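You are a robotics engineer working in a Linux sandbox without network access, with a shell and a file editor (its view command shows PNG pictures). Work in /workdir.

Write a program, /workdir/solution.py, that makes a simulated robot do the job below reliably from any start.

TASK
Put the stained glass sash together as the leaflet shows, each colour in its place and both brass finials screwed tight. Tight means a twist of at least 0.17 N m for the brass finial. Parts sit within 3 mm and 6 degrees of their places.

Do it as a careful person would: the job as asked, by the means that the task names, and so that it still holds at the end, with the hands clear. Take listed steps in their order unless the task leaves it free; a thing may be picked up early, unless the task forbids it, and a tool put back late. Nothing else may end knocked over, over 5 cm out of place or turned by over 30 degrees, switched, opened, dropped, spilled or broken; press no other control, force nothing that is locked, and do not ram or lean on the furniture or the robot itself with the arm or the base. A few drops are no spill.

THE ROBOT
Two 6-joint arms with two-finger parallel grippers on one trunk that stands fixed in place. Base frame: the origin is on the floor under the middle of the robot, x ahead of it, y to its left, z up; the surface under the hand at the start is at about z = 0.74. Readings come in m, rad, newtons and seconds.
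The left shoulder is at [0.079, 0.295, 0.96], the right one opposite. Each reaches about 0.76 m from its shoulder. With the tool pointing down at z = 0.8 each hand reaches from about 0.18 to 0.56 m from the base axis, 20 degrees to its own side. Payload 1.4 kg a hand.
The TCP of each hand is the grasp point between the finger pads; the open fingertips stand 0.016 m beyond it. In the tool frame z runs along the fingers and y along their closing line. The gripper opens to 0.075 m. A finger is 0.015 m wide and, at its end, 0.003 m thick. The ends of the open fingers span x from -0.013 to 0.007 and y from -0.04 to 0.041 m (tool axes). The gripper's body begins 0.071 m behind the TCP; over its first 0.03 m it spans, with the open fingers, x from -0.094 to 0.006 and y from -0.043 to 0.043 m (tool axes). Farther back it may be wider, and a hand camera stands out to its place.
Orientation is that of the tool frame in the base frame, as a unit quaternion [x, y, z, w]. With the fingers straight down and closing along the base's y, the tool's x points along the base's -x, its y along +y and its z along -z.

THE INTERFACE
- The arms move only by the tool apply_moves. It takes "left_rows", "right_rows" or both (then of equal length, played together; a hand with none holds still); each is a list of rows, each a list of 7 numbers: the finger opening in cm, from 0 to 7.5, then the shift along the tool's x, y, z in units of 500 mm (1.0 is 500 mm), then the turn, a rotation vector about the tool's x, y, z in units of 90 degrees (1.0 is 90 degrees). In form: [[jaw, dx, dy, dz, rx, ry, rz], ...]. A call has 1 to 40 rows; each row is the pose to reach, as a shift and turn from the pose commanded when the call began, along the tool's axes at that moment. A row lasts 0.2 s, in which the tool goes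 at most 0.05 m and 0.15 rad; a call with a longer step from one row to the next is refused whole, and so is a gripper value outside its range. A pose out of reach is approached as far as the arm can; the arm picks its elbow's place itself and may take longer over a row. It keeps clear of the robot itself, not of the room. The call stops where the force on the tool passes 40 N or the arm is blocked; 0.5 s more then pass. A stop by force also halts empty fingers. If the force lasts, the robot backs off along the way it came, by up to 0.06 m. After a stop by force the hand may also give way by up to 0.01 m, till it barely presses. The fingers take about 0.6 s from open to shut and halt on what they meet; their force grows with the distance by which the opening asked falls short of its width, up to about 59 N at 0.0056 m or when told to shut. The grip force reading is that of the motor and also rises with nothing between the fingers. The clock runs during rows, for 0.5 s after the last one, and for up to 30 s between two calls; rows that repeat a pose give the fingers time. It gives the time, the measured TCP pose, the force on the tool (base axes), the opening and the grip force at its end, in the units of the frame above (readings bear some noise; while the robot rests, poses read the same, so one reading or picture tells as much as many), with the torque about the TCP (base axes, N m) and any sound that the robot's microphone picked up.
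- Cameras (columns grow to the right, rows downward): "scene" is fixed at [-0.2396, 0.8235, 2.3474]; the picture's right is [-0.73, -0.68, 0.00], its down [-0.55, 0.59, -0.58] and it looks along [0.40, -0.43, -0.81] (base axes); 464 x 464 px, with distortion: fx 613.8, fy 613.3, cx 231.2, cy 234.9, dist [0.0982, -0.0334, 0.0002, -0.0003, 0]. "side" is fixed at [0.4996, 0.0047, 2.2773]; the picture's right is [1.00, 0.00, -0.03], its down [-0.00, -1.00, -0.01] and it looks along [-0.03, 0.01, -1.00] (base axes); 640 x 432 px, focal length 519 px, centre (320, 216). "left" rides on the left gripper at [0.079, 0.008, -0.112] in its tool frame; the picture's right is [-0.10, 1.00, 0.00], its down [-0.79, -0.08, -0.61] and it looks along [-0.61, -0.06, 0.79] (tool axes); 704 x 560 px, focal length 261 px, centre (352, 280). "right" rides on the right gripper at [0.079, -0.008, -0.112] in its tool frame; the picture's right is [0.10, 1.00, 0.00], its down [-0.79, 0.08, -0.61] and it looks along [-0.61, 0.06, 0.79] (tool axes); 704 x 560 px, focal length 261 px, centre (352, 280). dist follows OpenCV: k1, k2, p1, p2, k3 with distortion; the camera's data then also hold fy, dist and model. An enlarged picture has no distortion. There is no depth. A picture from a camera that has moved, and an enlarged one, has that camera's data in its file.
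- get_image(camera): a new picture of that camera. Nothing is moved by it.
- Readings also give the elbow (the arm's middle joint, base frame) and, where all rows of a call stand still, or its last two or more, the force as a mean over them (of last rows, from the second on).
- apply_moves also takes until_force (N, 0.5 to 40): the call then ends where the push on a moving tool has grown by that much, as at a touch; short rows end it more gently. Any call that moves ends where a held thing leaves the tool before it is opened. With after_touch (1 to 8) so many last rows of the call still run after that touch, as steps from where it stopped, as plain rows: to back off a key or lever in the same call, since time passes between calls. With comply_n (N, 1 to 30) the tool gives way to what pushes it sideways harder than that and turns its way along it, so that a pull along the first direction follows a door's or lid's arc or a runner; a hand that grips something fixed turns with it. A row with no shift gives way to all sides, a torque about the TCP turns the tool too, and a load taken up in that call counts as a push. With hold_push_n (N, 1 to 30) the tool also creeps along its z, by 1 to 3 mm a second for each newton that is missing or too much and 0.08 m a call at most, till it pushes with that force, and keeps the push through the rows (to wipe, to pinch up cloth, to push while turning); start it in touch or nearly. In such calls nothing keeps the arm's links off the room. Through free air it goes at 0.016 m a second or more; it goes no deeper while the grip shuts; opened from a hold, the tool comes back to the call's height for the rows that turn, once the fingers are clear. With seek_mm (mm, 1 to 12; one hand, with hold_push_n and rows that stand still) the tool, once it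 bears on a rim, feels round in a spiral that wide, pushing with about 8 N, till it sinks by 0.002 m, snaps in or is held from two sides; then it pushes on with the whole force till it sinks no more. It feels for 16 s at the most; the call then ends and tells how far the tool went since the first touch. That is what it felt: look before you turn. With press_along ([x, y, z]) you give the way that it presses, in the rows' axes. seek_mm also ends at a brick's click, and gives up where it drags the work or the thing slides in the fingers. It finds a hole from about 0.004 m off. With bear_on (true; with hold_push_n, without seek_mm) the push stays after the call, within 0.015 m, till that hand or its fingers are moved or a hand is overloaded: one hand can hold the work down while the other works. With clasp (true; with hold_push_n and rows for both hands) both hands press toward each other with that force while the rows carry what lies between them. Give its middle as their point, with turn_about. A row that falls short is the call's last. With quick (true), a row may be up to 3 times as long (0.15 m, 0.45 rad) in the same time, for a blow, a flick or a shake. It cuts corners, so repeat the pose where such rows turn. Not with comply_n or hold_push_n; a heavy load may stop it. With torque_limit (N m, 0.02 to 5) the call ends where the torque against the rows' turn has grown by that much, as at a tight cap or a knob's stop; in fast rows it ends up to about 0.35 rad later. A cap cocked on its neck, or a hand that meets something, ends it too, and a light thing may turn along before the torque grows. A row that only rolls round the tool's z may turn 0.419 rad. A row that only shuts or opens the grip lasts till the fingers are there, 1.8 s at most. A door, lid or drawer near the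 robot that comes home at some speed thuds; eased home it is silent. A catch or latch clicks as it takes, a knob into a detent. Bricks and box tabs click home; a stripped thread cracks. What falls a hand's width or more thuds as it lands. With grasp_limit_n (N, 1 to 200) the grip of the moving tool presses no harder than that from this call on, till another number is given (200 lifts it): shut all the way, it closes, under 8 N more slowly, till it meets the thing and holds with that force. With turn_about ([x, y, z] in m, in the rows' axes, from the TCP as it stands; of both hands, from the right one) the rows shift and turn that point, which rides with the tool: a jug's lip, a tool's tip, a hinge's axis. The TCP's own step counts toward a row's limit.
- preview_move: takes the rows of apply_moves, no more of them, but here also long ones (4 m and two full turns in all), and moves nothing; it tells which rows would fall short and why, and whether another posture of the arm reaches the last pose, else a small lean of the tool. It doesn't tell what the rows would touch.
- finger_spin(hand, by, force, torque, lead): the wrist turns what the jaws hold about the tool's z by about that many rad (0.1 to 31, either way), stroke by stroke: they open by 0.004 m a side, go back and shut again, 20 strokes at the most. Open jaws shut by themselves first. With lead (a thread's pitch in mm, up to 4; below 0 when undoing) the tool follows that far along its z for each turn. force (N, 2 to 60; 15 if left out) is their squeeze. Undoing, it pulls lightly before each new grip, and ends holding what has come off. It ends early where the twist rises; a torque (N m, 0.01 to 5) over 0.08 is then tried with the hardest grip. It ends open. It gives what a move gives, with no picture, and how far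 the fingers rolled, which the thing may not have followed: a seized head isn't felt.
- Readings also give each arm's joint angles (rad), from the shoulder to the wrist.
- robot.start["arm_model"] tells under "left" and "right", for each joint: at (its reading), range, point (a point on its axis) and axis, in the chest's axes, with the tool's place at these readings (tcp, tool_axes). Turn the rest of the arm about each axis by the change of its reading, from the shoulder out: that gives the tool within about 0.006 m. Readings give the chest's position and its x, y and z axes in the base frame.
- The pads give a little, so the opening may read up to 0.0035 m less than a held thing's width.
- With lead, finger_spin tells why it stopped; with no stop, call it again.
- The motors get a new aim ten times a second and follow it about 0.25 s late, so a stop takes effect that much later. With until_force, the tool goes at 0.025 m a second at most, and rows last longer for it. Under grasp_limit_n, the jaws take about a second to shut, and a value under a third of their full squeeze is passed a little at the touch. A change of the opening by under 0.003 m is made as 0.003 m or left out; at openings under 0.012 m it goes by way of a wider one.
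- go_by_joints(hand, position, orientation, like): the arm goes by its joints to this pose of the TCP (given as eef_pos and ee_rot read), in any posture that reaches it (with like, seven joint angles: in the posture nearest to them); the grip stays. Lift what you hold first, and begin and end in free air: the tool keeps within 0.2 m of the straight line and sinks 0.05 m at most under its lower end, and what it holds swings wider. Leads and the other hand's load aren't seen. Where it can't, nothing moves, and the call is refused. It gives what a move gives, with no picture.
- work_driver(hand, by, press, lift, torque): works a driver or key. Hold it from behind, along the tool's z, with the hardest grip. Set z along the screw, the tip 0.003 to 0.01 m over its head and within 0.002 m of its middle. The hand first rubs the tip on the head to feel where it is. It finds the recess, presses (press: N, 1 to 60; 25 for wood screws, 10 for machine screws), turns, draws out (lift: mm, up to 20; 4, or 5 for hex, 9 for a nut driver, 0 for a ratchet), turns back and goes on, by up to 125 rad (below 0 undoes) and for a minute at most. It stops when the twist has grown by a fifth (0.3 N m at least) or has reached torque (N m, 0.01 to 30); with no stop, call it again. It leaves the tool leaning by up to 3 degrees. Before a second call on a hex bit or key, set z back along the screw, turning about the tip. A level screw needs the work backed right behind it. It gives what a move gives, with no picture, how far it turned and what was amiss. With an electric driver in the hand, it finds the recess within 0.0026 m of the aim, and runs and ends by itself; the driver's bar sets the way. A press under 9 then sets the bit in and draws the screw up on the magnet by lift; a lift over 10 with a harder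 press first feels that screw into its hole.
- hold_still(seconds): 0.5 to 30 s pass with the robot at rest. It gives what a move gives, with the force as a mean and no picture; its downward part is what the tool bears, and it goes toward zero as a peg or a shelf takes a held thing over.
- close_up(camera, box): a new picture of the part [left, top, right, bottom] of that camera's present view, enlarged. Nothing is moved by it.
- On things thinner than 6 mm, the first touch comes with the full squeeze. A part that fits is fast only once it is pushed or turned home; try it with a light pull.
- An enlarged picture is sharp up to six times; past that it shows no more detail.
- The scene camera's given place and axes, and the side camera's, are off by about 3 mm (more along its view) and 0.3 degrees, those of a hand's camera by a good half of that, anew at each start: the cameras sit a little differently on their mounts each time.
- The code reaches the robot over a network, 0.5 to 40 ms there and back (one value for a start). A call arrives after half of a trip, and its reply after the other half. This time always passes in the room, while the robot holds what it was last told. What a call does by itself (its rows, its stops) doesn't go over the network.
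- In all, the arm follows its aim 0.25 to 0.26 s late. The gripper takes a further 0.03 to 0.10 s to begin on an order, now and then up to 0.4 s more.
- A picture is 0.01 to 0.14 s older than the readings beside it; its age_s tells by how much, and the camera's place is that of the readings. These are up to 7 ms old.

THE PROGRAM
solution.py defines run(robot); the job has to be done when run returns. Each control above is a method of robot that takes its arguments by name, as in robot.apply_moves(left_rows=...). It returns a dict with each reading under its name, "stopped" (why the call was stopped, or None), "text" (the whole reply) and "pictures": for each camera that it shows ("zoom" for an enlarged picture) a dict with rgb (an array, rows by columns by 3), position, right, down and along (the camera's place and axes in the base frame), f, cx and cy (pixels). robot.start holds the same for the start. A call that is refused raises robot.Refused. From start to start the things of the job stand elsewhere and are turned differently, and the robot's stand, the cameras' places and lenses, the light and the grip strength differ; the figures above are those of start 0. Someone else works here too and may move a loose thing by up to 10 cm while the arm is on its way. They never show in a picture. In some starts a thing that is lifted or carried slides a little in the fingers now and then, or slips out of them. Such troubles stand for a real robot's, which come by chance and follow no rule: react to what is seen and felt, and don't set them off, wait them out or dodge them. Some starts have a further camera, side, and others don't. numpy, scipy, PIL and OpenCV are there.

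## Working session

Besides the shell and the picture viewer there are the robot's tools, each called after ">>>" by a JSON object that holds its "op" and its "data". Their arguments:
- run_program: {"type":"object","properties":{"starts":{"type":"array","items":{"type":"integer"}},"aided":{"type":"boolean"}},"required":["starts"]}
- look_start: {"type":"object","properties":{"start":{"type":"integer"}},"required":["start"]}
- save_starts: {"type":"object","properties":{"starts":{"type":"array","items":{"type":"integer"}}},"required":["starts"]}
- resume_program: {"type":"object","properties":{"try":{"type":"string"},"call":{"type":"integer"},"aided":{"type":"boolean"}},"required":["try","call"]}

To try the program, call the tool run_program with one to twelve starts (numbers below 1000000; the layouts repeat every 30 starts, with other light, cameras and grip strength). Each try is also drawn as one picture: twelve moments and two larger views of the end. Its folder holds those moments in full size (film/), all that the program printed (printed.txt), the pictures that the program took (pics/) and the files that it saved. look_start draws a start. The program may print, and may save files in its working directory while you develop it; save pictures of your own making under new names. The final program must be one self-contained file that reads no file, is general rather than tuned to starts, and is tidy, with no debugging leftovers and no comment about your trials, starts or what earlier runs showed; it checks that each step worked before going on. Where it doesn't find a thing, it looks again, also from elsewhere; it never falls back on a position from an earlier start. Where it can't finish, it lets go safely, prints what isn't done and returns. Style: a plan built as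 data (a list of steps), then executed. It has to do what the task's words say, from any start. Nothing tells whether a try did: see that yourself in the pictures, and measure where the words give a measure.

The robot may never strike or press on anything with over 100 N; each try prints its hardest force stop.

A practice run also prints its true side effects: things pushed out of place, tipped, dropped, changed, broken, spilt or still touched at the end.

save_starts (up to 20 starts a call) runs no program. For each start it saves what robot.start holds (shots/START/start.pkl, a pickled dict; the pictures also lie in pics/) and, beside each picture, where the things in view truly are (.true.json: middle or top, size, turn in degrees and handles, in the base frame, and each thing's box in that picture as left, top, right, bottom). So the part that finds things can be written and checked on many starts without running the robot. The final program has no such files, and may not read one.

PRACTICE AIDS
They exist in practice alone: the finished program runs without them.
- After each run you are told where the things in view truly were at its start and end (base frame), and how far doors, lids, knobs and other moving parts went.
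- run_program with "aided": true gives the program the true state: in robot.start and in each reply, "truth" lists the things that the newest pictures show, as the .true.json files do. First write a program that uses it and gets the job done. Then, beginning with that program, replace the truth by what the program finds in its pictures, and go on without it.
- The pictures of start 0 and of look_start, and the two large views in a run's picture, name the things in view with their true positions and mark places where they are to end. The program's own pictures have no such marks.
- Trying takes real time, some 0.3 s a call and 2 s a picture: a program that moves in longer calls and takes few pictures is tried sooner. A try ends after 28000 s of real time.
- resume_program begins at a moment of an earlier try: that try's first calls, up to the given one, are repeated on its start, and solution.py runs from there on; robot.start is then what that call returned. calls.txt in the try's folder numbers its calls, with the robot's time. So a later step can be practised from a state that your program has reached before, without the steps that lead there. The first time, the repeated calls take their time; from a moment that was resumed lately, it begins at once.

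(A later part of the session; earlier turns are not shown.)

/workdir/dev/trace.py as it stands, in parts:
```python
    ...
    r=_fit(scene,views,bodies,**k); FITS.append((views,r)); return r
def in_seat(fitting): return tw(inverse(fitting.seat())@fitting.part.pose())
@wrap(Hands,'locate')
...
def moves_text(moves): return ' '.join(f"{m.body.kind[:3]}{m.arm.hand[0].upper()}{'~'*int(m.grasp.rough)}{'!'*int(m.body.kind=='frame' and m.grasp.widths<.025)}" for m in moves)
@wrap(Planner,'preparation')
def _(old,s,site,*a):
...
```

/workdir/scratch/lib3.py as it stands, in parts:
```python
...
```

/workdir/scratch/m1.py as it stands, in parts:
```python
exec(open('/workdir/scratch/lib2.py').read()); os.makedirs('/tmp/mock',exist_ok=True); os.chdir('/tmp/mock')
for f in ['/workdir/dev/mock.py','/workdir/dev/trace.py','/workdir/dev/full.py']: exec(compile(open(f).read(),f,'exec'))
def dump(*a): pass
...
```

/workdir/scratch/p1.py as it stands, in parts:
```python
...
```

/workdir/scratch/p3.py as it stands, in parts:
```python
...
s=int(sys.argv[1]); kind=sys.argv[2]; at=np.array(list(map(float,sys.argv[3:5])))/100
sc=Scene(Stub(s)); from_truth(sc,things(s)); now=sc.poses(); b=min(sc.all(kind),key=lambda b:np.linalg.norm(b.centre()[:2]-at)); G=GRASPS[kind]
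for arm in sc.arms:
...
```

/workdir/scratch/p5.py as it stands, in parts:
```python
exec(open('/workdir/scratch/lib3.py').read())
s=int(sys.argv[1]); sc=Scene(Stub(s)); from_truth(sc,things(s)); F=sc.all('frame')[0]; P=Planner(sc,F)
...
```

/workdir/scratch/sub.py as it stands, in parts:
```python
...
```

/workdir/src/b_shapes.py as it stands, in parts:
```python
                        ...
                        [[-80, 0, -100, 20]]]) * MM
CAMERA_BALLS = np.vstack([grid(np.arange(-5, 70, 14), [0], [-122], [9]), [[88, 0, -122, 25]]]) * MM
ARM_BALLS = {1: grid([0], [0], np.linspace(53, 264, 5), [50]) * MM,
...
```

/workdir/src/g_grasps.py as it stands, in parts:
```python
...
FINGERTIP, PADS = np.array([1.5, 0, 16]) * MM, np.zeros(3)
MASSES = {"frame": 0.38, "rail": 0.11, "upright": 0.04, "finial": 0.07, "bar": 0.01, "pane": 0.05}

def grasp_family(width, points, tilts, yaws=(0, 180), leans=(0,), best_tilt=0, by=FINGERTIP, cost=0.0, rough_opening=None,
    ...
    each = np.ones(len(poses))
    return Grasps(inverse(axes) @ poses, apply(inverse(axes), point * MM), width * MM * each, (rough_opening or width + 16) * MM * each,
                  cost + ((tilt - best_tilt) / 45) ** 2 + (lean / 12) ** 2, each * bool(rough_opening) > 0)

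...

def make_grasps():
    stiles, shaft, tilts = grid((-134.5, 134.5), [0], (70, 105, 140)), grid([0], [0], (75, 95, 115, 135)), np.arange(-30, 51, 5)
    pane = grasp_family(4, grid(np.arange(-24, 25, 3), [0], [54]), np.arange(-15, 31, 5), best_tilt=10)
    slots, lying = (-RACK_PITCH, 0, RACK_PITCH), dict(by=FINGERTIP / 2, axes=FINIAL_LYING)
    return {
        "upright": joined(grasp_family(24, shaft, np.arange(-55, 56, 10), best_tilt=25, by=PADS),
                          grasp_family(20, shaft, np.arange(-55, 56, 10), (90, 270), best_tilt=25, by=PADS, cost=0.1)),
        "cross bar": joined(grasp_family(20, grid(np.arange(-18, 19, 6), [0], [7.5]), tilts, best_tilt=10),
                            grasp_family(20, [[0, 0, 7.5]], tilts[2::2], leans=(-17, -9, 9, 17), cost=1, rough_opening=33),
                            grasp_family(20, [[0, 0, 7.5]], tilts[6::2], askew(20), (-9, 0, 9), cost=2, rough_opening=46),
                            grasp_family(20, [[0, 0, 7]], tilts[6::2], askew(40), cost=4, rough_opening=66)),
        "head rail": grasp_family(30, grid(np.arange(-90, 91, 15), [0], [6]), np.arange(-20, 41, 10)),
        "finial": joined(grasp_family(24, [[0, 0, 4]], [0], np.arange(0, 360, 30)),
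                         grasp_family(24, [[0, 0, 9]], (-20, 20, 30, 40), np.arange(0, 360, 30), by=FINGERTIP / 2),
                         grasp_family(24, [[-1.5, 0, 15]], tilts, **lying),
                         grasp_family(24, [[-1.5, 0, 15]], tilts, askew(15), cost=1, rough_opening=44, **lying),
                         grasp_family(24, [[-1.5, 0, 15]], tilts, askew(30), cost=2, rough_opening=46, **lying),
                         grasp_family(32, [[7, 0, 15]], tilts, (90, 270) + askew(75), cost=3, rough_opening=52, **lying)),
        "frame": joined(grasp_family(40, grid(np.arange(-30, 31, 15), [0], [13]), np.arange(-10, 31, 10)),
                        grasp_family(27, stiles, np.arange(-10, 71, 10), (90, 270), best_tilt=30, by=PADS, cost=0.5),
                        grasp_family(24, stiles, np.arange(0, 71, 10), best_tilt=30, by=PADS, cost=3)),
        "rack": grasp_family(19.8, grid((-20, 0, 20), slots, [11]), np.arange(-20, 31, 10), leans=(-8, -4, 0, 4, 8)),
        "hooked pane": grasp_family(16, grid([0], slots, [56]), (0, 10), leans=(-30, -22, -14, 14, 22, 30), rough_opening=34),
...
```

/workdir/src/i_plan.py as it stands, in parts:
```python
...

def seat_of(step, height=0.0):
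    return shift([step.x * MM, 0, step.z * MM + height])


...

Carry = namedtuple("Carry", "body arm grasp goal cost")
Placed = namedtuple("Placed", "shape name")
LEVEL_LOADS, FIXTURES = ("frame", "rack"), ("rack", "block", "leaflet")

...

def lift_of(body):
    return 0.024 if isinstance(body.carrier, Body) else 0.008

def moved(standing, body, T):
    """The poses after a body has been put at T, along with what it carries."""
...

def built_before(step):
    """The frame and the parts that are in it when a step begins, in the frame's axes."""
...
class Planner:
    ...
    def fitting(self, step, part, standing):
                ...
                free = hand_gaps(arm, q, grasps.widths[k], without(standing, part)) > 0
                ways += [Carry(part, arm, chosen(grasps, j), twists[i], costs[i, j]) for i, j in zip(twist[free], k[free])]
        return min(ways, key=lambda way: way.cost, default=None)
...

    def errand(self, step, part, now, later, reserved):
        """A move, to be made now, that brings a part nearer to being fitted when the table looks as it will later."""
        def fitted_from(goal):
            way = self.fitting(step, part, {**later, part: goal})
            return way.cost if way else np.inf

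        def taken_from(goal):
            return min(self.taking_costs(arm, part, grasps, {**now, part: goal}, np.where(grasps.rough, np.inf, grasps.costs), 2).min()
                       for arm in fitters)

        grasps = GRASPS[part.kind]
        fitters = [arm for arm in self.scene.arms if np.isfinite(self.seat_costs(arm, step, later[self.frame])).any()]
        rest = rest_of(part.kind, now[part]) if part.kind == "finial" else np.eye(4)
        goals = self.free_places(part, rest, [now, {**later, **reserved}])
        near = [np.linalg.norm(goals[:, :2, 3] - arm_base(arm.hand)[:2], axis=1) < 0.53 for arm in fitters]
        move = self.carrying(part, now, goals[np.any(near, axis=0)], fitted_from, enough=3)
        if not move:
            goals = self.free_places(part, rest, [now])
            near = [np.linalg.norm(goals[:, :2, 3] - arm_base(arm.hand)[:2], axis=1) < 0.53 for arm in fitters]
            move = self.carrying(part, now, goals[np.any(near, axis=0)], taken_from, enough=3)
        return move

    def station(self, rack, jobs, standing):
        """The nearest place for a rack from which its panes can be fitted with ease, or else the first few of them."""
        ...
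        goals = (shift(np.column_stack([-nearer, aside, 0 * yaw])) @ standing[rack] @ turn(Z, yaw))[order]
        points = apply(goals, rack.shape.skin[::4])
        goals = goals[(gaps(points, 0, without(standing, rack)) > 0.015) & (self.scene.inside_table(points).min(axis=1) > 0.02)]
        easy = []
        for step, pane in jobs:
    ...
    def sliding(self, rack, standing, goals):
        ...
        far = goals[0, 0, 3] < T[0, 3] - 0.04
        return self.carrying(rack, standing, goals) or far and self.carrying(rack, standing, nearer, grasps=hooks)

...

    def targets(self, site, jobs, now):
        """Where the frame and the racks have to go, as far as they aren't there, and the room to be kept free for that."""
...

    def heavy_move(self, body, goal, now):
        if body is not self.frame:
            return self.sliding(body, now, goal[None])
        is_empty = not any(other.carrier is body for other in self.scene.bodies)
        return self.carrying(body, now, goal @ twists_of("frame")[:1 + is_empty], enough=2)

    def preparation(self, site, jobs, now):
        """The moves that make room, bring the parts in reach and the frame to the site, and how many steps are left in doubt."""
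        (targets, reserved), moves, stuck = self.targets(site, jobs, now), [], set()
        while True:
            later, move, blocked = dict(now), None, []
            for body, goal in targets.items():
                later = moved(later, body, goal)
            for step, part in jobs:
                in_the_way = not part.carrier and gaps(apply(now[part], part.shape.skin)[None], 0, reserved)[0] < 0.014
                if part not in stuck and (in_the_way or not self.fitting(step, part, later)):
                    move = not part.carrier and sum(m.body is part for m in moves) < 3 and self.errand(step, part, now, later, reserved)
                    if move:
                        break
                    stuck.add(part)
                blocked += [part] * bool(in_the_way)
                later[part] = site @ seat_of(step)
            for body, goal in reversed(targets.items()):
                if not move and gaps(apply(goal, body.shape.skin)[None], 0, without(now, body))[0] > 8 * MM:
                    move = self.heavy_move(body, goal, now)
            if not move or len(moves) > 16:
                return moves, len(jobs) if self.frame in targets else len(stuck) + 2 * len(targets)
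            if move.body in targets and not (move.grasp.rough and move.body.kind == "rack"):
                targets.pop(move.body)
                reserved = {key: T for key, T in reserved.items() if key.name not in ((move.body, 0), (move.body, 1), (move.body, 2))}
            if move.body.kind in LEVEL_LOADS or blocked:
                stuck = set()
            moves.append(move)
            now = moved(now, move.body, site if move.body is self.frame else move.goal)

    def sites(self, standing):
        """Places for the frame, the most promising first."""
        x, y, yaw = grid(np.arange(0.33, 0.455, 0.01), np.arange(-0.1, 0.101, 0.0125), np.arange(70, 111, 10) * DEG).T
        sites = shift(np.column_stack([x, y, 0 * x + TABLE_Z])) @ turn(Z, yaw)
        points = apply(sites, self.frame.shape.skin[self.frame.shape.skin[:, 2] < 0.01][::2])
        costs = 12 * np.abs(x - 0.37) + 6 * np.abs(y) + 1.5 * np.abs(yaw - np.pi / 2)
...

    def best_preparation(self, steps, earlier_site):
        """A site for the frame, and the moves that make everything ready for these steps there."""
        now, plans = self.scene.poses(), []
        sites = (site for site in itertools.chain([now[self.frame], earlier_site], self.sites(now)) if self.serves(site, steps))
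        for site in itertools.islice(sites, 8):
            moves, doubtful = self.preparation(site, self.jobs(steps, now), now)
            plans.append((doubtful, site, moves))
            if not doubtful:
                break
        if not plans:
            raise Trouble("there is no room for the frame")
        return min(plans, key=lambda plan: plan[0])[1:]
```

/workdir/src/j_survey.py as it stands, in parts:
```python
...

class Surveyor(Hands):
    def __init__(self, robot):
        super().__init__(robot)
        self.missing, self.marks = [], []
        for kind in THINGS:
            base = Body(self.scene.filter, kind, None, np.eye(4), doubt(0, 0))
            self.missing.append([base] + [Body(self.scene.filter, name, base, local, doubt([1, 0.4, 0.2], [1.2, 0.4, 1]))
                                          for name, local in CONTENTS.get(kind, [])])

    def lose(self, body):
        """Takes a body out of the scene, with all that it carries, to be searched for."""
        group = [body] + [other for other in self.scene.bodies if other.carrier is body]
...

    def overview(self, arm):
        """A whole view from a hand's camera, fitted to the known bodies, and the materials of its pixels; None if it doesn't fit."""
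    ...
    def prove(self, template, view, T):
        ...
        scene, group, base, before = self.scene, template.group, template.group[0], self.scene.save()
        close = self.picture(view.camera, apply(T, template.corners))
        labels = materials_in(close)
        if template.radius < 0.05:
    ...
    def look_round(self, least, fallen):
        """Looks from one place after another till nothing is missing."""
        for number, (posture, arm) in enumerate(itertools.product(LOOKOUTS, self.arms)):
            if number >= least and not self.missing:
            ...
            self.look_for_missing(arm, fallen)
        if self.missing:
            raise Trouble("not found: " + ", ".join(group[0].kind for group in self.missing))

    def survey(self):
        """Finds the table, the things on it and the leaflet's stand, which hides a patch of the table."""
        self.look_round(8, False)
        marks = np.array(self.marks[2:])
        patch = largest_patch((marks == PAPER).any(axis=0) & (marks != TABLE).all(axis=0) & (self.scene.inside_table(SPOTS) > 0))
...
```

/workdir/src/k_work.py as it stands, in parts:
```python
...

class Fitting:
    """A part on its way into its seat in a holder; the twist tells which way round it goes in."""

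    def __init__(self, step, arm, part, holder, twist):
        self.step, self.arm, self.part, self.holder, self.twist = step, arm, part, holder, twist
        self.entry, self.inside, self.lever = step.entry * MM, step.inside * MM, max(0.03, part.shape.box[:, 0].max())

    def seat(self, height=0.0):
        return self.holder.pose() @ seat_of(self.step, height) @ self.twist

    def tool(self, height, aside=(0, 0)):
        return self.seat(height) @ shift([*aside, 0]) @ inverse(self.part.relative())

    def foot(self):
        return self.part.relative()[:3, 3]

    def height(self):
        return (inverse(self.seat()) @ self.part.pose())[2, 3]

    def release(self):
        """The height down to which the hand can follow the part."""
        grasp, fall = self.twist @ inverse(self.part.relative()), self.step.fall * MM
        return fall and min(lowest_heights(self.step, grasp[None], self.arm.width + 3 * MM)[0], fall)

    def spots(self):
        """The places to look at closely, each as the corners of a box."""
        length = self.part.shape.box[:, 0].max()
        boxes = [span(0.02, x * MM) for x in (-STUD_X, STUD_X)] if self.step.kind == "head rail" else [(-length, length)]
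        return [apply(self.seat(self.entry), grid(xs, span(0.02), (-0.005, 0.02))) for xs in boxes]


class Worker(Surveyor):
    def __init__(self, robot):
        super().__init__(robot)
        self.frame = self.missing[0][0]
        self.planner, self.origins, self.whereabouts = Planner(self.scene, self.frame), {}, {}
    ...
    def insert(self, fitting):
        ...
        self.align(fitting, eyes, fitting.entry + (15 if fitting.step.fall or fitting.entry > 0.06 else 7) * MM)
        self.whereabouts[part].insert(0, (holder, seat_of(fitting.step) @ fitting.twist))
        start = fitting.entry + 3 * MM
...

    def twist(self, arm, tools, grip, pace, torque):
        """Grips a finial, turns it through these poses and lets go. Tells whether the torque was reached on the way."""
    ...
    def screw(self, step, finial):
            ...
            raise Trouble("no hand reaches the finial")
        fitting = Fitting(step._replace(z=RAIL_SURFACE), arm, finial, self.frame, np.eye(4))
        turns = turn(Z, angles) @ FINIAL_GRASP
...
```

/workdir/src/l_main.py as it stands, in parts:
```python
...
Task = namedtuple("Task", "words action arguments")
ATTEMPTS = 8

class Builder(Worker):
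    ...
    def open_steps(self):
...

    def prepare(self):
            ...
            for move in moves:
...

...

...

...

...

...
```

```bash
cd /workdir && export OMP_NUM_THREADS=1; pkill -f m1.py; python - <<'E'
exec(open('scratch/sub.py').read())
s=open('src/i_plan.py').read()
a=s.index('def moved('); b=s.index('def built_before')
s=s[:a]+'''def riders(standing, body):
    """A body and what it carries, as far as the plan hasn't taken that off."""
    return [b for b, T in standing.items() if b is body or isinstance(b, Body) and b.rides_on(body)
            and np.allclose(inverse(standing[body]) @ T, inverse(body.pose()) @ b.pose(), atol=0.01)]


def moved(standing, body, T):
    """The poses after a body has been put at T, along with what it carries."""
    return {**standing, **{b: T @ inverse(standing[body]) @ standing[b] for b in riders(standing, body)}}


def without(standing, *bodies):
    gone = [b for body in bodies for b in riders(standing, body)]
    return {b: T for b, T in standing.items() if b not in gone}


def swept(body, start, goal):
    """The room that a body needs to slide from one pose to another."""
    return {Placed(body.shape, (body, k)): T for k, T in enumerate(between(start, goal, 5))}


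def is_near(body, standing, others, distance):
    return gaps(apply(standing[body], body.shape.skin)[None], 0, others)[0] < distance


'''+s[b:]
a=s.index('    def errand('); b=s.index('    def station(')
s=s[:a]+'''    def errand(self, step, part, now, later, reserved):
        """A move, to be made now, that brings a part nearer to being fitted when the table looks as it will later."""
        def fitted_from(goal):
            way = self.fitting(step, part, {**later, part: goal})
            return way.cost if way else np.inf

        def taken_from(goal):
            return min(self.taking_costs(arm, part, grasps, {**now, part: goal}, square_costs, 2).min() for arm in fitters)

        grasps = GRASPS[part.kind]
        square_costs = np.where(grasps.rough, np.inf, grasps.costs)
        fitters = [arm for arm in self.scene.arms if np.isfinite(self.seat_costs(arm, step, later[self.frame])).any()]
        for worlds, worth in (([now, {**later, **reserved}], fitted_from), ([now], taken_from)):
            for rest in ways_to_lay(part.kind, now[part]):
                goals = self.free_places(part, rest, worlds)
                near = [np.linalg.norm(goals[:, :2, 3] - arm_base(arm.hand)[:2], axis=1) < 0.53 for arm in fitters]
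                move = self.carrying(part, now, goals[np.any(near, axis=0)], lambda goal: worth(at_rest(part.kind, goal)), enough=3)
                if move:
                    return move
        return None

'''+s[b:]
s=s.replace('''        points = apply(goals, rack.shape.skin[::4])
        goals = goals[(gaps(points, 0, without(standing, rack)) > 0.015) & (self.scene.inside_table(points).min(axis=1) > 0.02)]
''','''        points, start, others = apply(goals, rack.shape.skin[::4]), apply(standing[rack], rack.shape.skin[::4]), without(standing, rack)
        on_the_way = np.min([gaps(start + share * (points - start), 0, others) for share in (0.25, 0.5, 0.75)], axis=0)
        goals = goals[(gaps(points, 0, others) > 0.015) & (on_the_way > 0.012) & (self.scene.inside_table(points).min(axis=1) > 0.02)]
''')
a=s.index('    def targets('); b=s.index('    def sites(')
s=s[:a]+'''    def heavy_move(self, body, goal, now):
        if gaps(apply(goal, body.shape.skin)[None], 0, without(now, body))[0] < 8 * MM:
            return None
        if body is not self.frame:
            return self.sliding(body, now, goal[None])
        return self.carrying(body, now, goal @ twists_of("frame")[:1 + (len(riders(now, body)) == 1)], enough=2)

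    def empty_blocks(self, standing):
        return [block for block in self.scene.all("block") if len(riders(standing, block)) == 1]

    def targets(self, site, jobs, now):
        """Where the frame and the racks have to go, as far as they aren't there, and the room to be kept free for that."""
        targets, reserved, bare = {}, {}, without(now, *[part for _, part in jobs if not part.carrier])
        if not np.allclose(site, now[self.frame]):
            targets[self.frame] = reserved[Placed(self.frame.shape, (self.frame, None))] = site
            way = self.heavy_move(self.frame, site, bare)
            if way and slides(self.frame, way.grasp):
                reserved.update(swept(self.frame, now[self.frame], way.goal))
        bare = moved(bare, self.frame, site)
        for rack in self.scene.all("rack"):
            panes = [(step, pane) for step, pane in jobs if pane.carrier is rack]
            if all(self.fitting(step, pane, without(bare, *self.scene.all("block"))) for step, pane in panes):
                continue
            goal = self.station(rack, panes, bare)
            if self.empty_blocks(now) and (goal is None or not self.heavy_move(rack, goal, bare)):
                goal = self.station(rack, panes, without(bare, *self.empty_blocks(now)))
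            if goal is not None:
                targets[rack] = goal
                reserved.update(swept(rack, now[rack], goal))
        return targets, reserved

    def next_move(self, site, jobs, now, targets, reserved, given_up):
        """The light things are moved first, while the middle of the table is free. Those that can't be are given up."""
        later = now
        for body, goal in targets.items():
            later = moved(later, body, goal)
        for block in self.empty_blocks(now):
            if is_near(block, now, reserved, 0.012):
                return self.carrying(block, now, self.free_places(block, np.eye(4), [now, {**later, **reserved}]))
        for step, part in jobs:
            if not part.carrier and part not in given_up and (is_near(part, now, reserved, 0.014) or not self.fitting(step, part, later)):
                move = self.errand(step, part, now, later, reserved)
                if move:
                    return move
                given_up.add(part)
            later = {**later, part: site @ seat_of(step)}
        return next(filter(None, (self.heavy_move(body, goal, now) for body, goal in reversed(targets.items()))), None)

    def preparation(self, site, jobs, now):
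        """The moves that make room and bring the parts in reach and the frame to the site, and the table after them."""
        (targets, reserved), moves, given_up = self.targets(site, jobs, now), [], set()
        while len(moves) < 16 and (move := self.next_move(site, jobs, now, targets, reserved, given_up)):
            moves.append(move)
            now = moved(now, move.body, site if move.body is self.frame else at_rest(move.body.kind, move.goal))
            if move.body in targets and not move.grasp.rough:
                targets.pop(move.body)
                reserved = {key: T for key, T in reserved.items() if key.name[0] is not move.body}
            if move.body.kind in LEVEL_LOADS or any(is_near(part, now, reserved, 0.014) for part in given_up):
                given_up = set()
            given_up |= {part for _, part in jobs if sum(other.body is part for other in moves) > 2}
        return moves, now

    def rehearse(self, site, jobs, now):
        """The moves to be made now for a site, and how many steps stay in doubt even if more is moved when their turn comes."""
        (moves, now), doubtful = self.preparation(site, jobs, now), 0
        if not np.allclose(site, now[self.frame]):
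            return moves, len(jobs)
        for number, (step, part) in enumerate(jobs):
            if not self.fitting(step, part, now):
                now = self.preparation(site, jobs[number:], now)[1] if number else now
                doubtful += 0.01 if self.fitting(step, part, now) else 1
            now = {**now, part: site @ seat_of(step)}
        return moves, doubtful

'''+s[b:]
a=s.index('    def best_preparation(')
s=s[:a]+'''    def best_preparation(self, steps, earlier_site):
        """A site for the frame, and the moves that make things ready for these steps there. The frame stays if it can."""
        now, plans, errors = self.scene.poses(), [], shift([[0, 0, 0], [0.005, 0.005, 0], [0.005, -0.005, 0]])
        sites = itertools.chain((site for site in (now[self.frame], earlier_site) if self.serves(site, steps)),
                                (site for site in self.sites(now) if all(self.serves(T, steps) for T in errors @ site)))
        for site in itertools.islice(sites, 8):
            moves, doubtful = self.rehearse(site, self.jobs(steps, now), now)
            plans.append((doubtful, site, moves))
            if doubtful < 1:
                break
        if not plans:
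            raise Trouble("there is no room for the frame")
        return min(plans, key=lambda plan: plan[0])[1:]
'''
s=s.replace('''def lift_of(body):''','''def ways_to_lay(kind, T):
    """The rests in which a part may be set down. A cross bar on its side can be turned far enough to fall flat."""
    rest = rest_of(kind, T)
    if kind == "cross bar" and abs(rest[2, 2]) < 0.5:
        return [turn(X, 15 * DEG * rest[2, 1]), turn(X, 165 * DEG * rest[2, 1]), rest]
    return [rest]


def lift_of(body):''')
s=s.replace('''LEVEL_LOADS, FIXTURES = ("frame", "rack"), ("rack", "block", "leaflet")''','''LEVEL_LOADS, FIXTURES = ("frame", "rack"), ("rack", "block", "leaflet")''')
open('src/i_plan.py','w').write(s)
sub('src/g_grasps.py','"pane": 0.05}','"pane": 0.05, "block": 0.11}')
sub('src/g_grasps.py','(rough_opening or width + 16) * MM * each','min((rough_opening or width + 16) * MM, OPEN) * each')
sub('src/g_grasps.py','''askew(40), cost=4, rough_opening=66)),
''','''askew(40), cost=4, rough_opening=66),
                            grasp_family(20, grid((-26, 26), [0], [7.5]), tilts[-4:], cost=2, rough_opening=36),
                            *[grasp_family(65.7, grid([0], (-8, -9.5), [7]), np.arange(36, 57, 4), (90, 270), cost=5, rough_opening=75,
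                                           axes=turn(Z, yaw)) for yaw in (0, np.pi)]),
        "block": grasp_family(60, grid([0], (-30, 0, 30), [10]), np.arange(-20, 41, 10), (90, 270)),
''')
sub('src/b_shapes.py','[[88, 0, -122, 25]]','[[88, 0, -122, 23]]')
sub('dev/trace.py','''@wrap(Planner,'preparation')''','''@wrap(Planner,'rehearse')''')
E
python scratch/p3.py 15 'cross bar' 71 -6; python scratch/p3.py 13 'cross bar' 66 12;  (python scratch/p1.py 3 6 10 > /tmp/pa.txt 2>&1 &) ; python scratch/p1.py 13 15 21 26; cat /tmp/pa.txt
```

```text
left hand reach [0 0 0 0] all 0 of 462
right hand reach [ 6  9 10  6] all 6 of 462
   own 30 table 3 cross bar(71,-6,-91) 4 [ -0. -21.  18. -96.  96.  47.] [0.43 1.4  0.6  0.24 1.92 0.29]
   own 30 table 3 cross bar(71,-6,-91) 2 [ -0. -20.  18. -96.  96.  47.] [0.43 1.42 0.57 0.26 1.92 0.29]
   own 30 table -9 cross bar(71,-6,-91) -1 [ -0.  -3.  17. -93.  93.  50.] [0.43 1.49 0.47 0.21 1.94 0.26]
   own 30 table -9 cross bar(71,-6,-91) -1 [ -0.  -4.  17. -93.  93.  50.] [0.43 1.47 0.51 0.19 1.94 0.26]
left hand reach [28 28 29 28] all 28 of 462
   own 30 table 2 yellow pane(63,29,-82) 1 [ -8.  -5.  21. -20. 139.  20.] [ 0.19  1.34  0.59  0.69  1.03 -1.01]
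   own 30 table 6 cross bar(66,12,-93) -1 [  -0.    1.   21. -107.  107.   35.] [0.31 1.31 0.63 0.55 1.72 0.21]
   own 30 table 6 cross bar(66,12,-93) -1 [  -0.   -0.   21. -107.  107.   35.] [0.31 1.3  0.66 0.53 1.72 0.21]
   own 30 table 5 frame(51,4,-262) -1 [  -0.    0.   20. -104.  104.   38.] [0.31 1.21 0.87 0.34 1.74 0.2 ]
right hand reach [0 0 0 0] all 0 of 462
13 site (40,-0,90) bad 0 2s croR croL racL~ racL fraL croL~
15 site (37,-1,80) bad 0 2s croR~ croL heaL finL racL racR fraR
21 site (38,-0,90) bad 0.01 2s croR croR croL~ fraL
26 site (38,-4,90) bad 0.01 4s croR~ heaL finL finL racR fraL
3 site (37,1,90) bad 1 1s heaL fraR
3 site (37,2,80) bad 1 1s heaR fraR
3 site (34,1,90) bad 1 1s heaR fraL
3 site (37,4,90) bad 1 1s heaR fraL
3 site (37,-0,-260) bad 1 1s heaR fraL
3 site (37,-0,80) bad 1 1s heaR fraR
3 site (34,2,-260) bad 1 1s heaR fraL
```

```bash
cd /workdir && export OMP_NUM_THREADS=1; sleep 45; tail -n +8 /tmp/pa.txt; cat > /tmp/x.py <<'E'
src=open('/workdir/scratch/p3.py').read().replace("now=sc.poses();","sc.bodies=[b for b in sc.bodies if b.kind not in ('upright','frame','blue pane')]; now=sc.poses();")
exec(src)
E
python /tmp/x.py 3 'cross bar' 22 35 | head -5
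```

```text
3 site (34,2,80) bad 1 1s heaR fraL
6 site (35,1,90) bad 0 3s croR croL~ heaR finR fraL!
10 site (33,-0,90) bad 14 2s croL croR heaR finL~
10 site (33,2,90) bad 14 2s croL croR heaR finL~
10 site (33,-3,90) bad 0.01 2s croL croL heaR finL~ fraL!
left hand reach [86 89 98 90] all 83 of 462
   own 3 table 2 rack(34,-25,-89) 3 [ -7.   4.  21. 161.   4.  28.] [-0.22  0.61  2.17  0.77  1.75  0.36]
   own -1 table -1 finial(29,37,-263) -2 [-14.   0.  21. 176.  -0.  39.] [-0.39  0.65  2.12  0.8   1.53  0.09]
   own 4 table 4 finial(29,37,-263) -2 [-20.   0.  21. 176.  -0.  39.] [-0.39  0.66  2.09  0.81  1.53  0.09]
   own 9 table 7 finial(29,37,-263) -2 [-26.   0.  21. 176.  -0.  39.] [-0.39  0.67  2.06  0.83  1.53  0.09]
```

```bash
cd /workdir && export OMP_NUM_THREADS=1; python - <<'E'
exec(open('scratch/sub.py').read())
sub('src/i_plan.py','''                move = self.errand(step, part, now, later, reserved)
                if move:
                    return move
                given_up.add(part)
''','''                move = self.errand(step, part, now, later, reserved)
                if not move:
                    given_up.add(part)
                    reserved.update(elbow_room(part, now[part]))
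                return move or self.next_move(site, jobs, now, targets, reserved, given_up)
''')
sub('src/i_plan.py','''Those that can't be are given up."""''','''One that can't be is given up
        till its neighbours have made room."""''')
sub('src/i_plan.py','''def is_near(''','''def elbow_room(body, T):
    """The room that a hand needs round a small part."""
    return {Placed(SHAPES["rack"], (body, k)): shift([*T[:2, 3], TABLE_Z]) @ turn(Z, k * np.pi / 2) for k in (0, 1)}


def is_near(''')
sub('src/i_plan.py','''            if move.body in targets and not move.grasp.rough:
                targets.pop(move.body)
''','''            if move.body.kind != "rack" or not move.grasp.rough:
                targets.pop(move.body, None)
''')
sub('src/i_plan.py','''            if move.body.kind in LEVEL_LOADS or any(is_near(part, now, reserved, 0.014) for part in given_up):
                given_up = set()
            given_up |= {part for _, part in jobs if sum(other.body is part for other in moves) > 2}
''','''            given_up = {part for _, part in jobs if sum(other.body is part for other in moves) > 2}
''')
sub('src/l_main.py','''    def put_back(self, rack):
        """Slides a rack back to where it stood, in stages if need be."""
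        home = self.origins[rack][1]''','''    def put_back(self, rack):
        """Brings a rack or the block back to where it stood, in stages if need be."""
        home = self.origins[rack][1]''')
sub('src/l_main.py','''        raise Trouble("the rack isn't back in its place")''','''        raise Trouble(f"the {rack} isn't back in its place")''')
sub('src/l_main.py','''for rack in [body for body in self.origins if body.kind == "rack"]:
            self.put_back(rack)''','''for body in self.scene.all("rack") + self.scene.all("block"):
            if body in self.origins:
                self.put_back(body)''')
s=open('src/l_main.py').read(); a=s.index('    def put_back'); b=s.index('    def tidy')
s=s[:a]+s[a:b].replace('(self, rack)','(self, body)').replace('[rack]','[body]').replace('rack.pose','body.pose').replace('carrying(rack','carrying(body').replace('{rack}','{body}')+s[b:]
s=s.replace('ATTEMPTS = 8','ATTEMPTS = 12').replace('0.4 * attempt','min(0.4 * attempt, 1.5)')
open('src/l_main.py','w').write(s)
E
(python scratch/m1.py 3 10 15 > /tmp/m_a.txt 2>&1 &); python scratch/m1.py 26 21 6 13 > /tmp/m_b.txt 2>&1; for f in /tmp/m_a.txt /tmp/m_b.txt; do grep -h -e '###' -e RESULT -e 'done' -e Error -e site $f | cut -d']' -f2- | cut -c1-140 | uniq -c; done
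```

```text
      1  site (37,1,90) bad 0.01 2s heaR finL fraR
      1  site (38,1,-270) bad 0 0s croL
      1 
      1 RESULT 3 675 3459 169 87s
      1  site (33,-0,90) bad 14 2s croL croR heaR finL~
      1  site (33,2,90) bad 14 2s croL croR heaR finL~
      1  site (33,-3,90) bad 0.01 3s croL croL heaR finL~ fraL!
      1  site (33,-3,90) bad 0.01 2s fraL!
      1  site (33,-3,-270) bad 0 1s bloL racL
      1 
      1 RESULT 10 747 3783 186 88s
      1  site (37,-1,80) bad 0 3s croR~ croL heaL finL racL racR fraR
      1  site (37,-1,80) bad 0 3s croL heaL finL racL racR fraR
      1 
      1 RESULT 15 738 3601 178 68s
      1  site (38,-4,90) bad 0.01 5s croR~ heaL finL finL racR fraL
      1  site (38,-4,90) bad 0.01 4s heaL finR finL racR fraL
      1  site (38,-4,90) bad 1 2s bloL fraL racL~ racL
      1  site (37,-4,-260) bad 0 1s bloL racL~ racL fraR
      1  site (37,-4,-260) bad 0 1s racL fraR
      1 
      1 RESULT 26 841 4265 202 110s
      1  site (38,-0,90) bad 0.01 3s croR croR croL~ heaL fraL
      1  site (38,-0,90) bad 0.01 2s heaL fraL
      1  site (39,-2,-270) bad 0 1s finL~
      1  ### Couldn't put on the finial at 136 mm yet: the left hand finds no free way.
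      1  site (39,-2,-270) bad 0 1s finL
      1 
      1 RESULT 21 728 3423 183 95s
      1  site (35,1,90) bad 0 3s croR croL~ heaR finR fraL!
      1  site (35,1,90) bad 0 2s heaR finR fraL!
      1 
      1 RESULT 6 665 3527 172 78s
      1  site (40,-0,90) bad 0 2s croR croL racL~ racL fraL croL~
      1  site (40,-0,90) bad 0 2s racL fraL croL~
      1  site (40,-0,90) bad 0 1s fraL
      1 
      1 RESULT 13 762 3081 180 72s
```

```bash
cd /workdir && export OMP_NUM_THREADS=1
python - <<'E'
exec(open('scratch/sub.py').read())
s=open('src/j_survey.py').read()
a=s.index('class Surveyor'); b=s.index('    def lose(')
s=s[:a]+'''class Surveyor(Hands):
    def __init__(self, robot):
        super().__init__(robot)
        self.groups, self.missing, self.marks, self.random = [], [], [], np.random.default_rng(0)
        for kind in THINGS:
            base = Body(self.scene.filter, kind, None, np.eye(4), doubt(0, 0))
            self.groups.append([base] + [Body(self.scene.filter, name, base, local, doubt([1, 0.4, 0.2], [1.2, 0.4, 1]))
                                         for name, local in CONTENTS.get(kind, [])])
        self.blank, self.lookouts = self.scene.save(), LOOKOUTS

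'''+s[b:]
s=s.replace('''    def overview(self, arm):''','''    def in_sight(self, view, points):
        """Whether most of these points lie in a view, with nothing known before them."""
        rays = points - view.camera.pose()[:3, 3]
        return np.mean(view.shows(*view.project(points)) & (self.scene.cast(view.camera, rays)[0] > 0.9)) > 0.75

    def overview(self, arm):''')
s=s.replace('''        close = self.picture(view.camera, apply(T, template.corners))
''','''        if not self.in_sight(view, apply(T, np.vstack([points for _, points in template.inner]))):
            return False
        close = self.picture(view.camera, apply(T, template.corners))
''')
s=s.replace('''itertools.product(LOOKOUTS, self.arms)''','''itertools.product(self.lookouts, self.arms)''')
s=s.replace('''        if self.missing:
            raise Trouble("not found: "''','''        if self.missing:
            self.lookouts = LOOKOUTS + self.random.uniform(-1, 1, LOOKOUTS.shape) * [0.2, 0.05, 0.1, 0, 0.15, 0.5]
            raise Trouble("not found: "''')
s=s.replace('''        self.look_round(8, False)
''','''        self.scene.restore(self.blank)
        self.missing, self.marks, self.scene.table = list(self.groups), [], None
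        self.look_round(8, False)
''')
open('src/j_survey.py','w').write(s)
sub('src/k_work.py','self.frame = self.missing[0][0]','self.frame = self.groups[0][0]')
E
cat > scratch/s1.py <<'E'
exec(open('/workdir/scratch/lib5.py').read())
_fit=fit; LAST=[None]
def fit(*a,**k): LAST[0]=r=_fit(*a,**k); return r
old=Surveyor.prove; oo=Surveyor.overview
def prove(s,t,v,T):
    LAST[0]=None; r=old(s,t,v,T); b=t.group[0]
    if LAST[0] is not None:
        nm={'frame':'sash frame','finial':'brass finial','rack':'yellow pane','block':'upright bar'}.get(b.kind,b.kind)
        d=min(np.linalg.norm(T[:2,3]-x['centre'][:2]) for x in R.things if x['name']==nm); good=d<(.07 if b.kind=='block' else .045)
        sc=min(LAST[0].get(b,0),np.mean([LAST[0].get(x,0) for x in t.group]))
        out.append('%s%s%.0f'%(b.kind[:2],'' if good else '*',sc*100))
    return r
def overview(s,arm):
    r=oo(s,arm); out.append('|'); low=[(b,x) for b,x in LAST[0].items() if b.carrier is None and x<.3 and s.in_sight(r[0],apply(b.pose(),b.shape.inner))]
    out.extend('(%s%.0f)'%(b.kind[:2],x*100) for b,x in low); out.extend(['UNFIT']*(r[1] is None)); return r
Surveyor.prove=prove; Surveyor.overview=overview
for s in map(int,sys.argv[1:]):
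    R=Replay(s); W=Worker(R); W.missing=list(W.groups); out=[]
    for i in range(len(R.views)):
        a=R.go(W,i); k=R.v.get('k',i//2)
        if i<8 or W.missing and k<8: W.look_for_missing(a,False)
    e=errors(W,R); print(s,' '.join(out),[g[0].kind for g in W.missing],'err %.0f/%.0f'%(e.mean(),e.max()),flush=True)
E
(python scratch/s1.py 90 113 99 100 116 93 32 > /tmp/sa.txt 2>&1 &) ; python scratch/s1.py 33 36 38 39 41 43 46; sleep 20; cat /tmp/sa.txt
```

```text
33 | ra68 ra58 bl*5 bl*4 bl*3 bl61 he61 cr61 fi46 fi51 | fr*10 fr*11 fr*4 cr*5 cr*6 cr*6 cr65 cr*5 cr*7 cr*7 cr*6 | fr65 cr*17 | cr53 | | | | [] err 9/12
36 | fr*31 fr*60 ra62 ra*60 bl60 he71 cr62 cr*55 cr*8 cr*5 cr*6 cr*5 fi49 fi53 | cr*7 cr*6 cr*3 | cr51 | | | | | [] err 12/17
38 | fr*66 ra68 bl4 bl32 bl2 he71 cr58 cr*11 cr*9 cr*8 cr*5 fi56 fi45 | ra62 bl6 bl5 cr*6 cr*3 cr*3 | bl*7 bl*7 cr55 cr*13 cr53 | bl51 | | | | [] err 6/8
39 | fr*22 fr63 ra56 ra61 bl57 he69 cr53 cr59 fi38 | cr*18 | cr57 | | | | | ['finial'] err 18/23
41 | fr65 ra48 ra58 bl2 bl11 bl4 bl2 he*5 he*11 he*13 cr61 cr*12 cr*9 cr*11 cr*13 fi59 | bl43 he72 cr60 cr54 | fi50 | | | | | [] err 6/9
43 | fr64 ra63 ra59 bl1 bl59 he70 cr63 cr64 cr*5 cr*16 cr*18 fi53 | cr*8 cr54 fi47 | | | | | | [] err 3/4
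46 | fr64 ra61 ra58 bl55 he69 cr57 cr52 cr62 fi54 fi55 | | | | | | | [] err 7/8
90 | fr60 ra62 ra62 bl6 bl9 bl2 bl*3 he72 cr65 cr62 cr*16 cr*8 cr*6 cr*11 fi49 fi58 | cr*16 cr58 | bl*4 | bl60 | | | | [] err 7/16
113 | ra64 ra58 bl*5 bl*6 bl*3 bl*2 he*25 he*15 he*10 he*26 cr62 cr67 cr*17 cr*12 cr*10 fi49 fi56 | (fi27) fr65 bl51 he73 cr64 | | | | | | [] err 15/21
99 | fr62 ra54 ra59 bl57 he68 cr55 cr58 fi37 fi37 | fi54 | cr57 | | | | fi45 | [] err 22/29
100 | fr*13 fr*22 fr*14 ra*7 bl43 he63 cr*8 cr60 cr*12 cr60 cr*12 cr60 fi45 fi51 | fr*11 fr*11 ra61 ra60 | (fi23) fr*60 | | | | | [] err 15/20
116 | fr67 ra23 ra*7 bl54 he72 cr*32 cr65 cr*26 cr*26 cr*27 fi*10 fi25 fi48 fi*17 | ra59 cr*20 cr64 cr*20 cr*18 cr61 fi59 | | ra64 | | | | [] err 8/10
93 | ra55 ra66 bl*2 bl*4 bl*3 bl58 he59 cr58 fi44 | fr*9 fr*11 fr*4 cr*2 cr*5 cr*4 cr*4 fi49 | fr64 cr64 | cr46 | | | | [] err 10/12
```

```bash
cd /workdir && export OMP_NUM_THREADS=1; python - <<'E'
exec(open('scratch/sub.py').read())
# grasps for fallen parts
s=open('src/g_grasps.py').read()
a=s.index('def make_grasps'); b=s.index('        "head rail": grasp_family')
s=s[:a]+'''def make_grasps():
    stiles, shaft, tilts = grid((-134.5, 134.5), [0], (70, 105, 140)), grid([0], [0], (75, 95, 115, 135)), np.arange(-30, 51, 5)
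    slots, lying = (-RACK_PITCH, 0, RACK_PITCH), dict(by=FINGERTIP / 2, axes=FINIAL_LYING)
    upright = [grasp_family(width, points, angles, yaws, best_tilt=25, by=by, cost=0.1 * (width < 24))
               for width, yaws in ((24, (0, 180)), (20, (90, 270)))
               for points, angles, by in ((shaft, np.arange(-55, 56, 10), PADS), (shaft[2:], np.arange(60, 131, 10), 0.75 * FINGERTIP))]
    by_the_ends = [grasp_family(65.7, grid([0], (-8, -9.5), [7]), (-50, 36, 44, 50, 56, 68), (90, 270), cost=5, rough_opening=75,
                                axes=turn(Z, yaw)) for yaw in (0, np.pi)]
    pane = grasp_family(4, grid(np.arange(-24, 25, 3), [0], [54]), np.arange(-15, 41, 5), best_tilt=10)
    by_the_edges = [grasp_family(64, grid((-28, 0, 28), [0], [0.8 + 6.5 * abs(np.sin(tilt * DEG))]), [tilt], axes=RESTS["red pane"][0])
                    for tilt in tilts]
    return {
        "upright": joined(*upright),
        "cross bar": joined(grasp_family(20, grid(np.arange(-18, 19, 6), [0], [7.5]), tilts, best_tilt=10),
                            grasp_family(20, [[0, 0, 7.5]], tilts[2::2], leans=(-17, -9, 9, 17), cost=1, rough_opening=33),
                            grasp_family(20, [[0, 0, 7.5]], tilts[6::2], askew(20), (-9, 0, 9), cost=2, rough_opening=46),
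                            grasp_family(20, [[0, 0, 7]], tilts[6::2], askew(40), cost=4, rough_opening=66),
                            grasp_family(20, grid((-26, 26), [0], [7.5]), tilts[-4:], cost=2, rough_opening=36),
                            grasp_family(14, [[0, 0, 8]], tilts, rough_opening=30, axes=RESTS["cross bar"][1]), *by_the_ends),
        "block": grasp_family(60, grid([0], (-30, 0, 30), [10]), np.arange(-20, 41, 10), (90, 270)),
        "flat pane": joined(*by_the_edges),
'''+s[b:]
open('src/g_grasps.py','w').write(s)
sub('src/i_plan.py','''        return [turn(X, 15 * DEG * rest[2, 1]), turn(X, 165 * DEG * rest[2, 1]), rest]''','''        return [turn(X, 15 * DEG * rest[2, 1]), rest]''')
sub('src/i_plan.py','''    def station(self''','''    def shelving(self, step, pane, standing):
        """The best way to stand a pane that lies flat in a rack, on its side, so that it can be fitted from there; or None."""
        grasps, ways = GRASPS["flat pane"], []
        sides = shift(38 * MM * Z) @ twists_of(pane.kind)[:, None] @ turn(Y, [np.pi / 2, -np.pi / 2]) @ shift(-pane.shape.centre)
        for arm in self.scene.arms:
            costs = self.taking_costs(arm, pane, grasps, standing, grasps.costs, 60)
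            for rack, (_, slot), side in itertools.product(self.scene.all("rack"), CONTENTS["rack"], sides.reshape(-1, 4, 4)):
                after = {**standing, pane: standing[rack] @ slot @ side}
                if np.isfinite(costs).any() and not is_near(pane, after, without(after, pane, rack), 0.01) and not any(
                        np.linalg.norm(standing[other][:2, 3] - (standing[rack] @ slot)[:2, 3]) < 0.04 for other in riders(standing, rack)[1:]):
                    total = reach_costs(arm, after[pane], grasps, after, 0.04, costs, 1)
                    if np.isfinite(total).any() and self.fitting(step, pane, after):
                        ways.append(Carry(pane, arm, chosen(grasps, total.argmin()), slot @ side, total.min(), rack))
        return min(ways, key=lambda way: way.cost, default=None)

    def raising(self, step, pane, now, later, reserved):
        """Like an errand, for a pane that lies flat: it is stood in a rack, or first laid where that can be done."""
        def shelved_from(goal):
            way = self.shelving(step, pane, {**now, pane: goal})
            return way.cost if way else np.inf

        goals = self.free_places(pane, rest_of(pane.kind, now[pane]), [now])
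        goals = goals[np.any([np.linalg.norm(goals[:, :2, 3] - arm_base(hand)[:2], axis=1) < 0.36 for hand in SIDE], axis=0)]
        return self.shelving(step, pane, now) or self.carrying(pane, now, goals, shelved_from, GRASPS["flat pane"])

    def station(self''')
sub('src/i_plan.py','''Carry = namedtuple("Carry", "body arm grasp goal cost")''','''Carry = namedtuple("Carry", "body arm grasp goal cost holder", defaults=[None])''')
sub('src/i_plan.py','''                move = self.errand(step, part, now, later, reserved)
''','''                move = (self.raising if "pane" in part.kind else self.errand)(step, part, now, later, reserved)
''')
sub('src/i_plan.py','''            now = moved(now, move.body, site if move.body is self.frame else at_rest(move.body.kind, move.goal))
''','''            goal = now[move.holder] @ move.goal if move.holder else at_rest(move.body.kind, move.goal)
            now = moved(now, move.body, site if move.body is self.frame else goal)
''')
sub('src/i_plan.py','''ways += [Carry(part, arm, chosen(grasps, j), twists[i], costs[i, j]) for i, j in zip(twist[free], k[free])]''',
 '''ways += [Carry(part, arm, chosen(grasps, j), seat_of(step) @ twists[i], costs[i, j], self.frame)
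                         for i, j in zip(twist[free], k[free])]''')
s=open('src/k_work.py').read()
a=s.index('class Fitting'); b=s.index('class Worker')
s=s[:a]+'''class Fitting:
    """A part on its way to a goal in a holder. Its seat is the middle of its underside there, in the holder's axes."""

    def __init__(self, step, arm, part, holder, goal):
        box = apply(goal, part.shape.box)
        self.step, self.arm, self.part, self.holder, self.goal = step, arm, part, holder, goal
        self.socket, self.length = shift([*box[:, :2].mean(axis=0), box[:, 2].min()]), np.ptp(box[:, 0]) / 2
        self.twist, self.lever = inverse(self.socket) @ goal, max(0.03, self.length)
        self.entry, self.inside = step.entry * MM, step.inside * MM

    def seat(self, height=0.0):
        return self.holder.pose() @ self.socket @ shift(height * Z)

    def tool(self, height, aside=(0, 0)):
        return self.seat(height) @ shift([*aside, 0]) @ self.twist @ inverse(self.part.relative())

    def foot(self):
        return (self.part.relative() @ inverse(self.twist))[:3, 3]

    def height(self):
        return (inverse(self.seat()) @ self.part.pose() @ inverse(self.twist))[2, 3]

    def release(self):
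        """The height down to which the hand can follow the part."""
        grasp, fall = self.twist @ inverse(self.part.relative()), self.step.fall * MM
        return fall and min(lowest_heights(self.step, grasp[None], self.arm.width + 3 * MM)[0], fall)

    def spots(self):
        """The places to look at closely, each as the corners of a box."""
        boxes = [span(0.02, x * MM) for x in (-STUD_X, STUD_X)] if self.step.kind == "head rail" else [span(2 * self.length)]
        return [apply(self.seat(self.entry), grid(xs, span(0.02), (-0.005, 0.02))) for xs in boxes]


'''+s[b:]
s=s.replace("self.whereabouts[part].insert(0, (holder, seat_of(fitting.step) @ fitting.twist))","self.whereabouts[part].insert(0, (holder, fitting.goal))")
s=s.replace("fitting = Fitting(step._replace(z=RAIL_SURFACE), arm, finial, self.frame, np.eye(4))","fitting = Fitting(step, arm, finial, self.frame, seat_of(step, -THREAD * MM))")
s=s.replace('''    def twist(self, arm''','''    def transfer(self, way, step):
        """Takes a part and sets it into a holder. Gives the watching hands."""
        lift = lift_of(way.body)
        self.take(way)
        way.arm.glide(shift(lift * Z) @ way.arm.pose(), 0.008, learn=False)
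        return self.insert(Fitting(step, way.arm, way.body, way.holder, way.goal))

    def twist(self, arm''')
open('src/k_work.py','w').write(s)
sub('src/i_plan.py','''

def seat_of(''','''SHELVING = Step("any part", 0, 0, 15, 7, 0)


def seat_of(''')
sub('src/l_main.py','''                self.carry(move)
                if move.grasp.rough:''','''                if move.holder:
                    self.transfer(move, SHELVING)
                else:
                    self.carry(move)
                if move.grasp.rough:''')
sub('src/l_main.py','''            lift = lift_of(way.body)
            self.take(way)
            way.arm.glide(shift(lift * Z) @ way.arm.pose(), 0.008, learn=False)
            self.seated[step] = way.body
            eyes = self.insert(Fitting(step, way.arm, way.body, self.frame, way.goal))
''','''            self.seated[step] = way.body
            eyes = self.transfer(way, step)
''')
sub('src/l_main.py','''        return [step for step in STEPS if step not in self.seated]''','''        return [step for step in STEPS if step not in self.seated or self.seated[step].carrier is not self.frame]''')
sub('src/l_main.py','''        if step in self.seated and self.seated[step].carrier is self.frame:
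            eyes = self.watch_any(self.seated[step])
        else:
            self.seated.pop(step, None)
''','''        if step not in self.open_steps():
            eyes = self.watch_any(self.seated[step])
        else:
''')
sub('src/l_main.py','''        if holder:
            self.insert(Fitting(Step(body.kind, 0, 0, 15, 7, 0), arm, body, holder, local))
        else:
            self.travel(arm, arm.solve(shift(0.02 * Z) @ local @ inverse(body.relative()), margin=0.3))
            self.set_down(arm, local @ inverse(body.relative()), arm.width + 16 * MM)
''','''        if holder:
            try:
                return self.insert(Fitting(SHELVING, arm, body, holder, local))
            except Lost:
                self.extract(arm, body)
        places = self.planner.free_places(body, rest_of(body.kind, local) if not holder else np.eye(4), [self.scene.poses()])
        tools = np.vstack([local[None][:not holder], places[:300]]) @ inverse(body.relative())
        q = arm.solve(shift([[[0, 0, 0]], [[0, 0, 0.02]]]) @ tools, margin=0.5)
        for k in np.flatnonzero(~np.isnan(q).any(axis=(0, 2))):
            if hand_gaps(arm, q[:, k], arm.width + 16 * MM, self.scene.poses([body]), 3 * MM).min() > 0:
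                self.travel(arm, q[1, k])
                return self.set_down(arm, tools[k], arm.width + 16 * MM)
        raise Trouble(f"there is no place to put the {body}")
''')
sub('dev/trace.py',"def in_seat(fitting): return tw(inverse(fitting.seat())@fitting.part.pose())","def in_seat(fitting): return tw(inverse(fitting.seat())@fitting.part.pose()@inverse(fitting.twist))")
E
cat > scratch/p6.py <<'E'
# fallen parts: plan only
exec(open('/workdir/scratch/lib3.py').read())
rng=np.random.default_rng(1); falls={}
def log(*a): print('   ',*a,flush=True)
kind=sys.argv[1]
for s in map(int,sys.argv[2:]):
    sc=Scene(Stub(s)); from_truth(sc,things(s)); F=sc.all('frame')[0]; P=Planner(sc,F); P.falls=falls
    site,moves=P.best_preparation(STEPS,np.eye(4)); now=sc.poses()
    for m in moves: m.body.put(None,at_rest(m.body.kind,m.goal),doubt(0,0))
    jobs=P.jobs(STEPS,sc.poses()); ks=[k for k,(st,p) in enumerate(jobs) if kind in st.kind]; k=rng.choice(ks)
    for st,p in jobs[:k]: p.put(F,seat_of(st),doubt(0,0))
    st,p=jobs[k]; a=p.centre(); b=(site@seat_of(st))[:3,3]
    while True:
        c=a+(b-a)*rng.uniform()+rng.normal(size=3)*.05; T=shift([*c[:2],TABLE_Z])@turn(Z,rng.uniform(0,7))@RESTS[p.kind][-1 if kind=='bar' else rng.integers(len(RESTS[p.kind]))]
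        if gaps(apply(T,p.shape.skin)[None],0,sc.poses([p]))[0]>.003 and c[0]>.22: break
    p.put(None,T,doubt(0,0)); print(s,p,st.x,'at',(c[:2]*100).round(),'direct' if P.fitting(st,p,sc.poses()) else '')
    P.best_preparation(STEPS[k:],site)
E
(python scratch/p6.py pane 0 1 2 5 7 8 > /tmp/pa.txt 2>&1 &); python scratch/p6.py upright 0 1 2 5 7 8 2>&1 | cut -c1-100 | awk '/^[0-9]/{print; n=0; next} {if(n++<1 || /Error/)print}'; python scratch/p6.py bar 0 1 2 5 7 8 2>&1 | cut -c1-100 | awk '/^[0-9]/{print; n=0; next} {if(n++<1|| /Error/)print}'; cat /tmp/pa.txt | awk '/^[0-9]/{print; n=0; next} {if(n++<1|| /Error/)print}'
```

```text
    site (35,-5,90) bad 0 2s croR heaL finL racL fraL
0 upright -43.7 at [33. 25.] 
    site (35,-5,90) bad 1 2s uprL uprR uprR
1 upright -43.7 at [25. 22.] 
    site (33,2,90) bad 1 0s 
2 upright 43.7 at [38. 20.] 
    site (34,1,70) bad 1 3s uprL uprR uprR
5 upright -43.7 at [41. 22.] 
    site (33,2,80) bad 1 3s uprL uprL uprL
7 upright 43.7 at [54. 38.] 
    site (34,-0,-250) bad 1 3s uprL uprR uprL
8 upright -43.7 at [33. 15.] 
    site (37,-4,90) bad 0 1s uprR
    site (35,-5,90) bad 0 2s croR heaL finL racL fraL
0 cross bar 0 at [42.  5.] 
    site (35,-5,90) bad 1 2s 
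1 cross bar 0 at [ 29. -17.] 
    site (33,2,90) bad 0 0s croR~
2 cross bar -87.4 at [ 34. -29.] 
    site (34,1,70) bad 1 2s 
5 cross bar 0 at [43.  8.] 
    site (33,2,80) bad 1 2s 
7 cross bar 0 at [42.  7.] 
    site (34,-0,-250) bad 1 2s 
8 cross bar 87.4 at [42. 15.] 
    site (37,-4,90) bad 1 1s 
    site (35,-5,90) bad 0 2s croR heaL finL racL fraL
0 blue pane -87.4 at [ 38. -26.] 
    site (35,-5,90) bad 1 7s croR
1 yellow pane 87.4 at [42. 19.] 
    site (33,2,90) bad 1 0s 
2 blue pane -87.4 at [41. -6.] 
    site (34,1,70) bad 1 2s 
5 yellow pane 87.4 at [38. 29.] 
    site (33,2,80) bad 1 8s finL~
7 yellow pane 87.4 at [39. 15.] 
    site (34,-0,-250) bad 1 3s 
```

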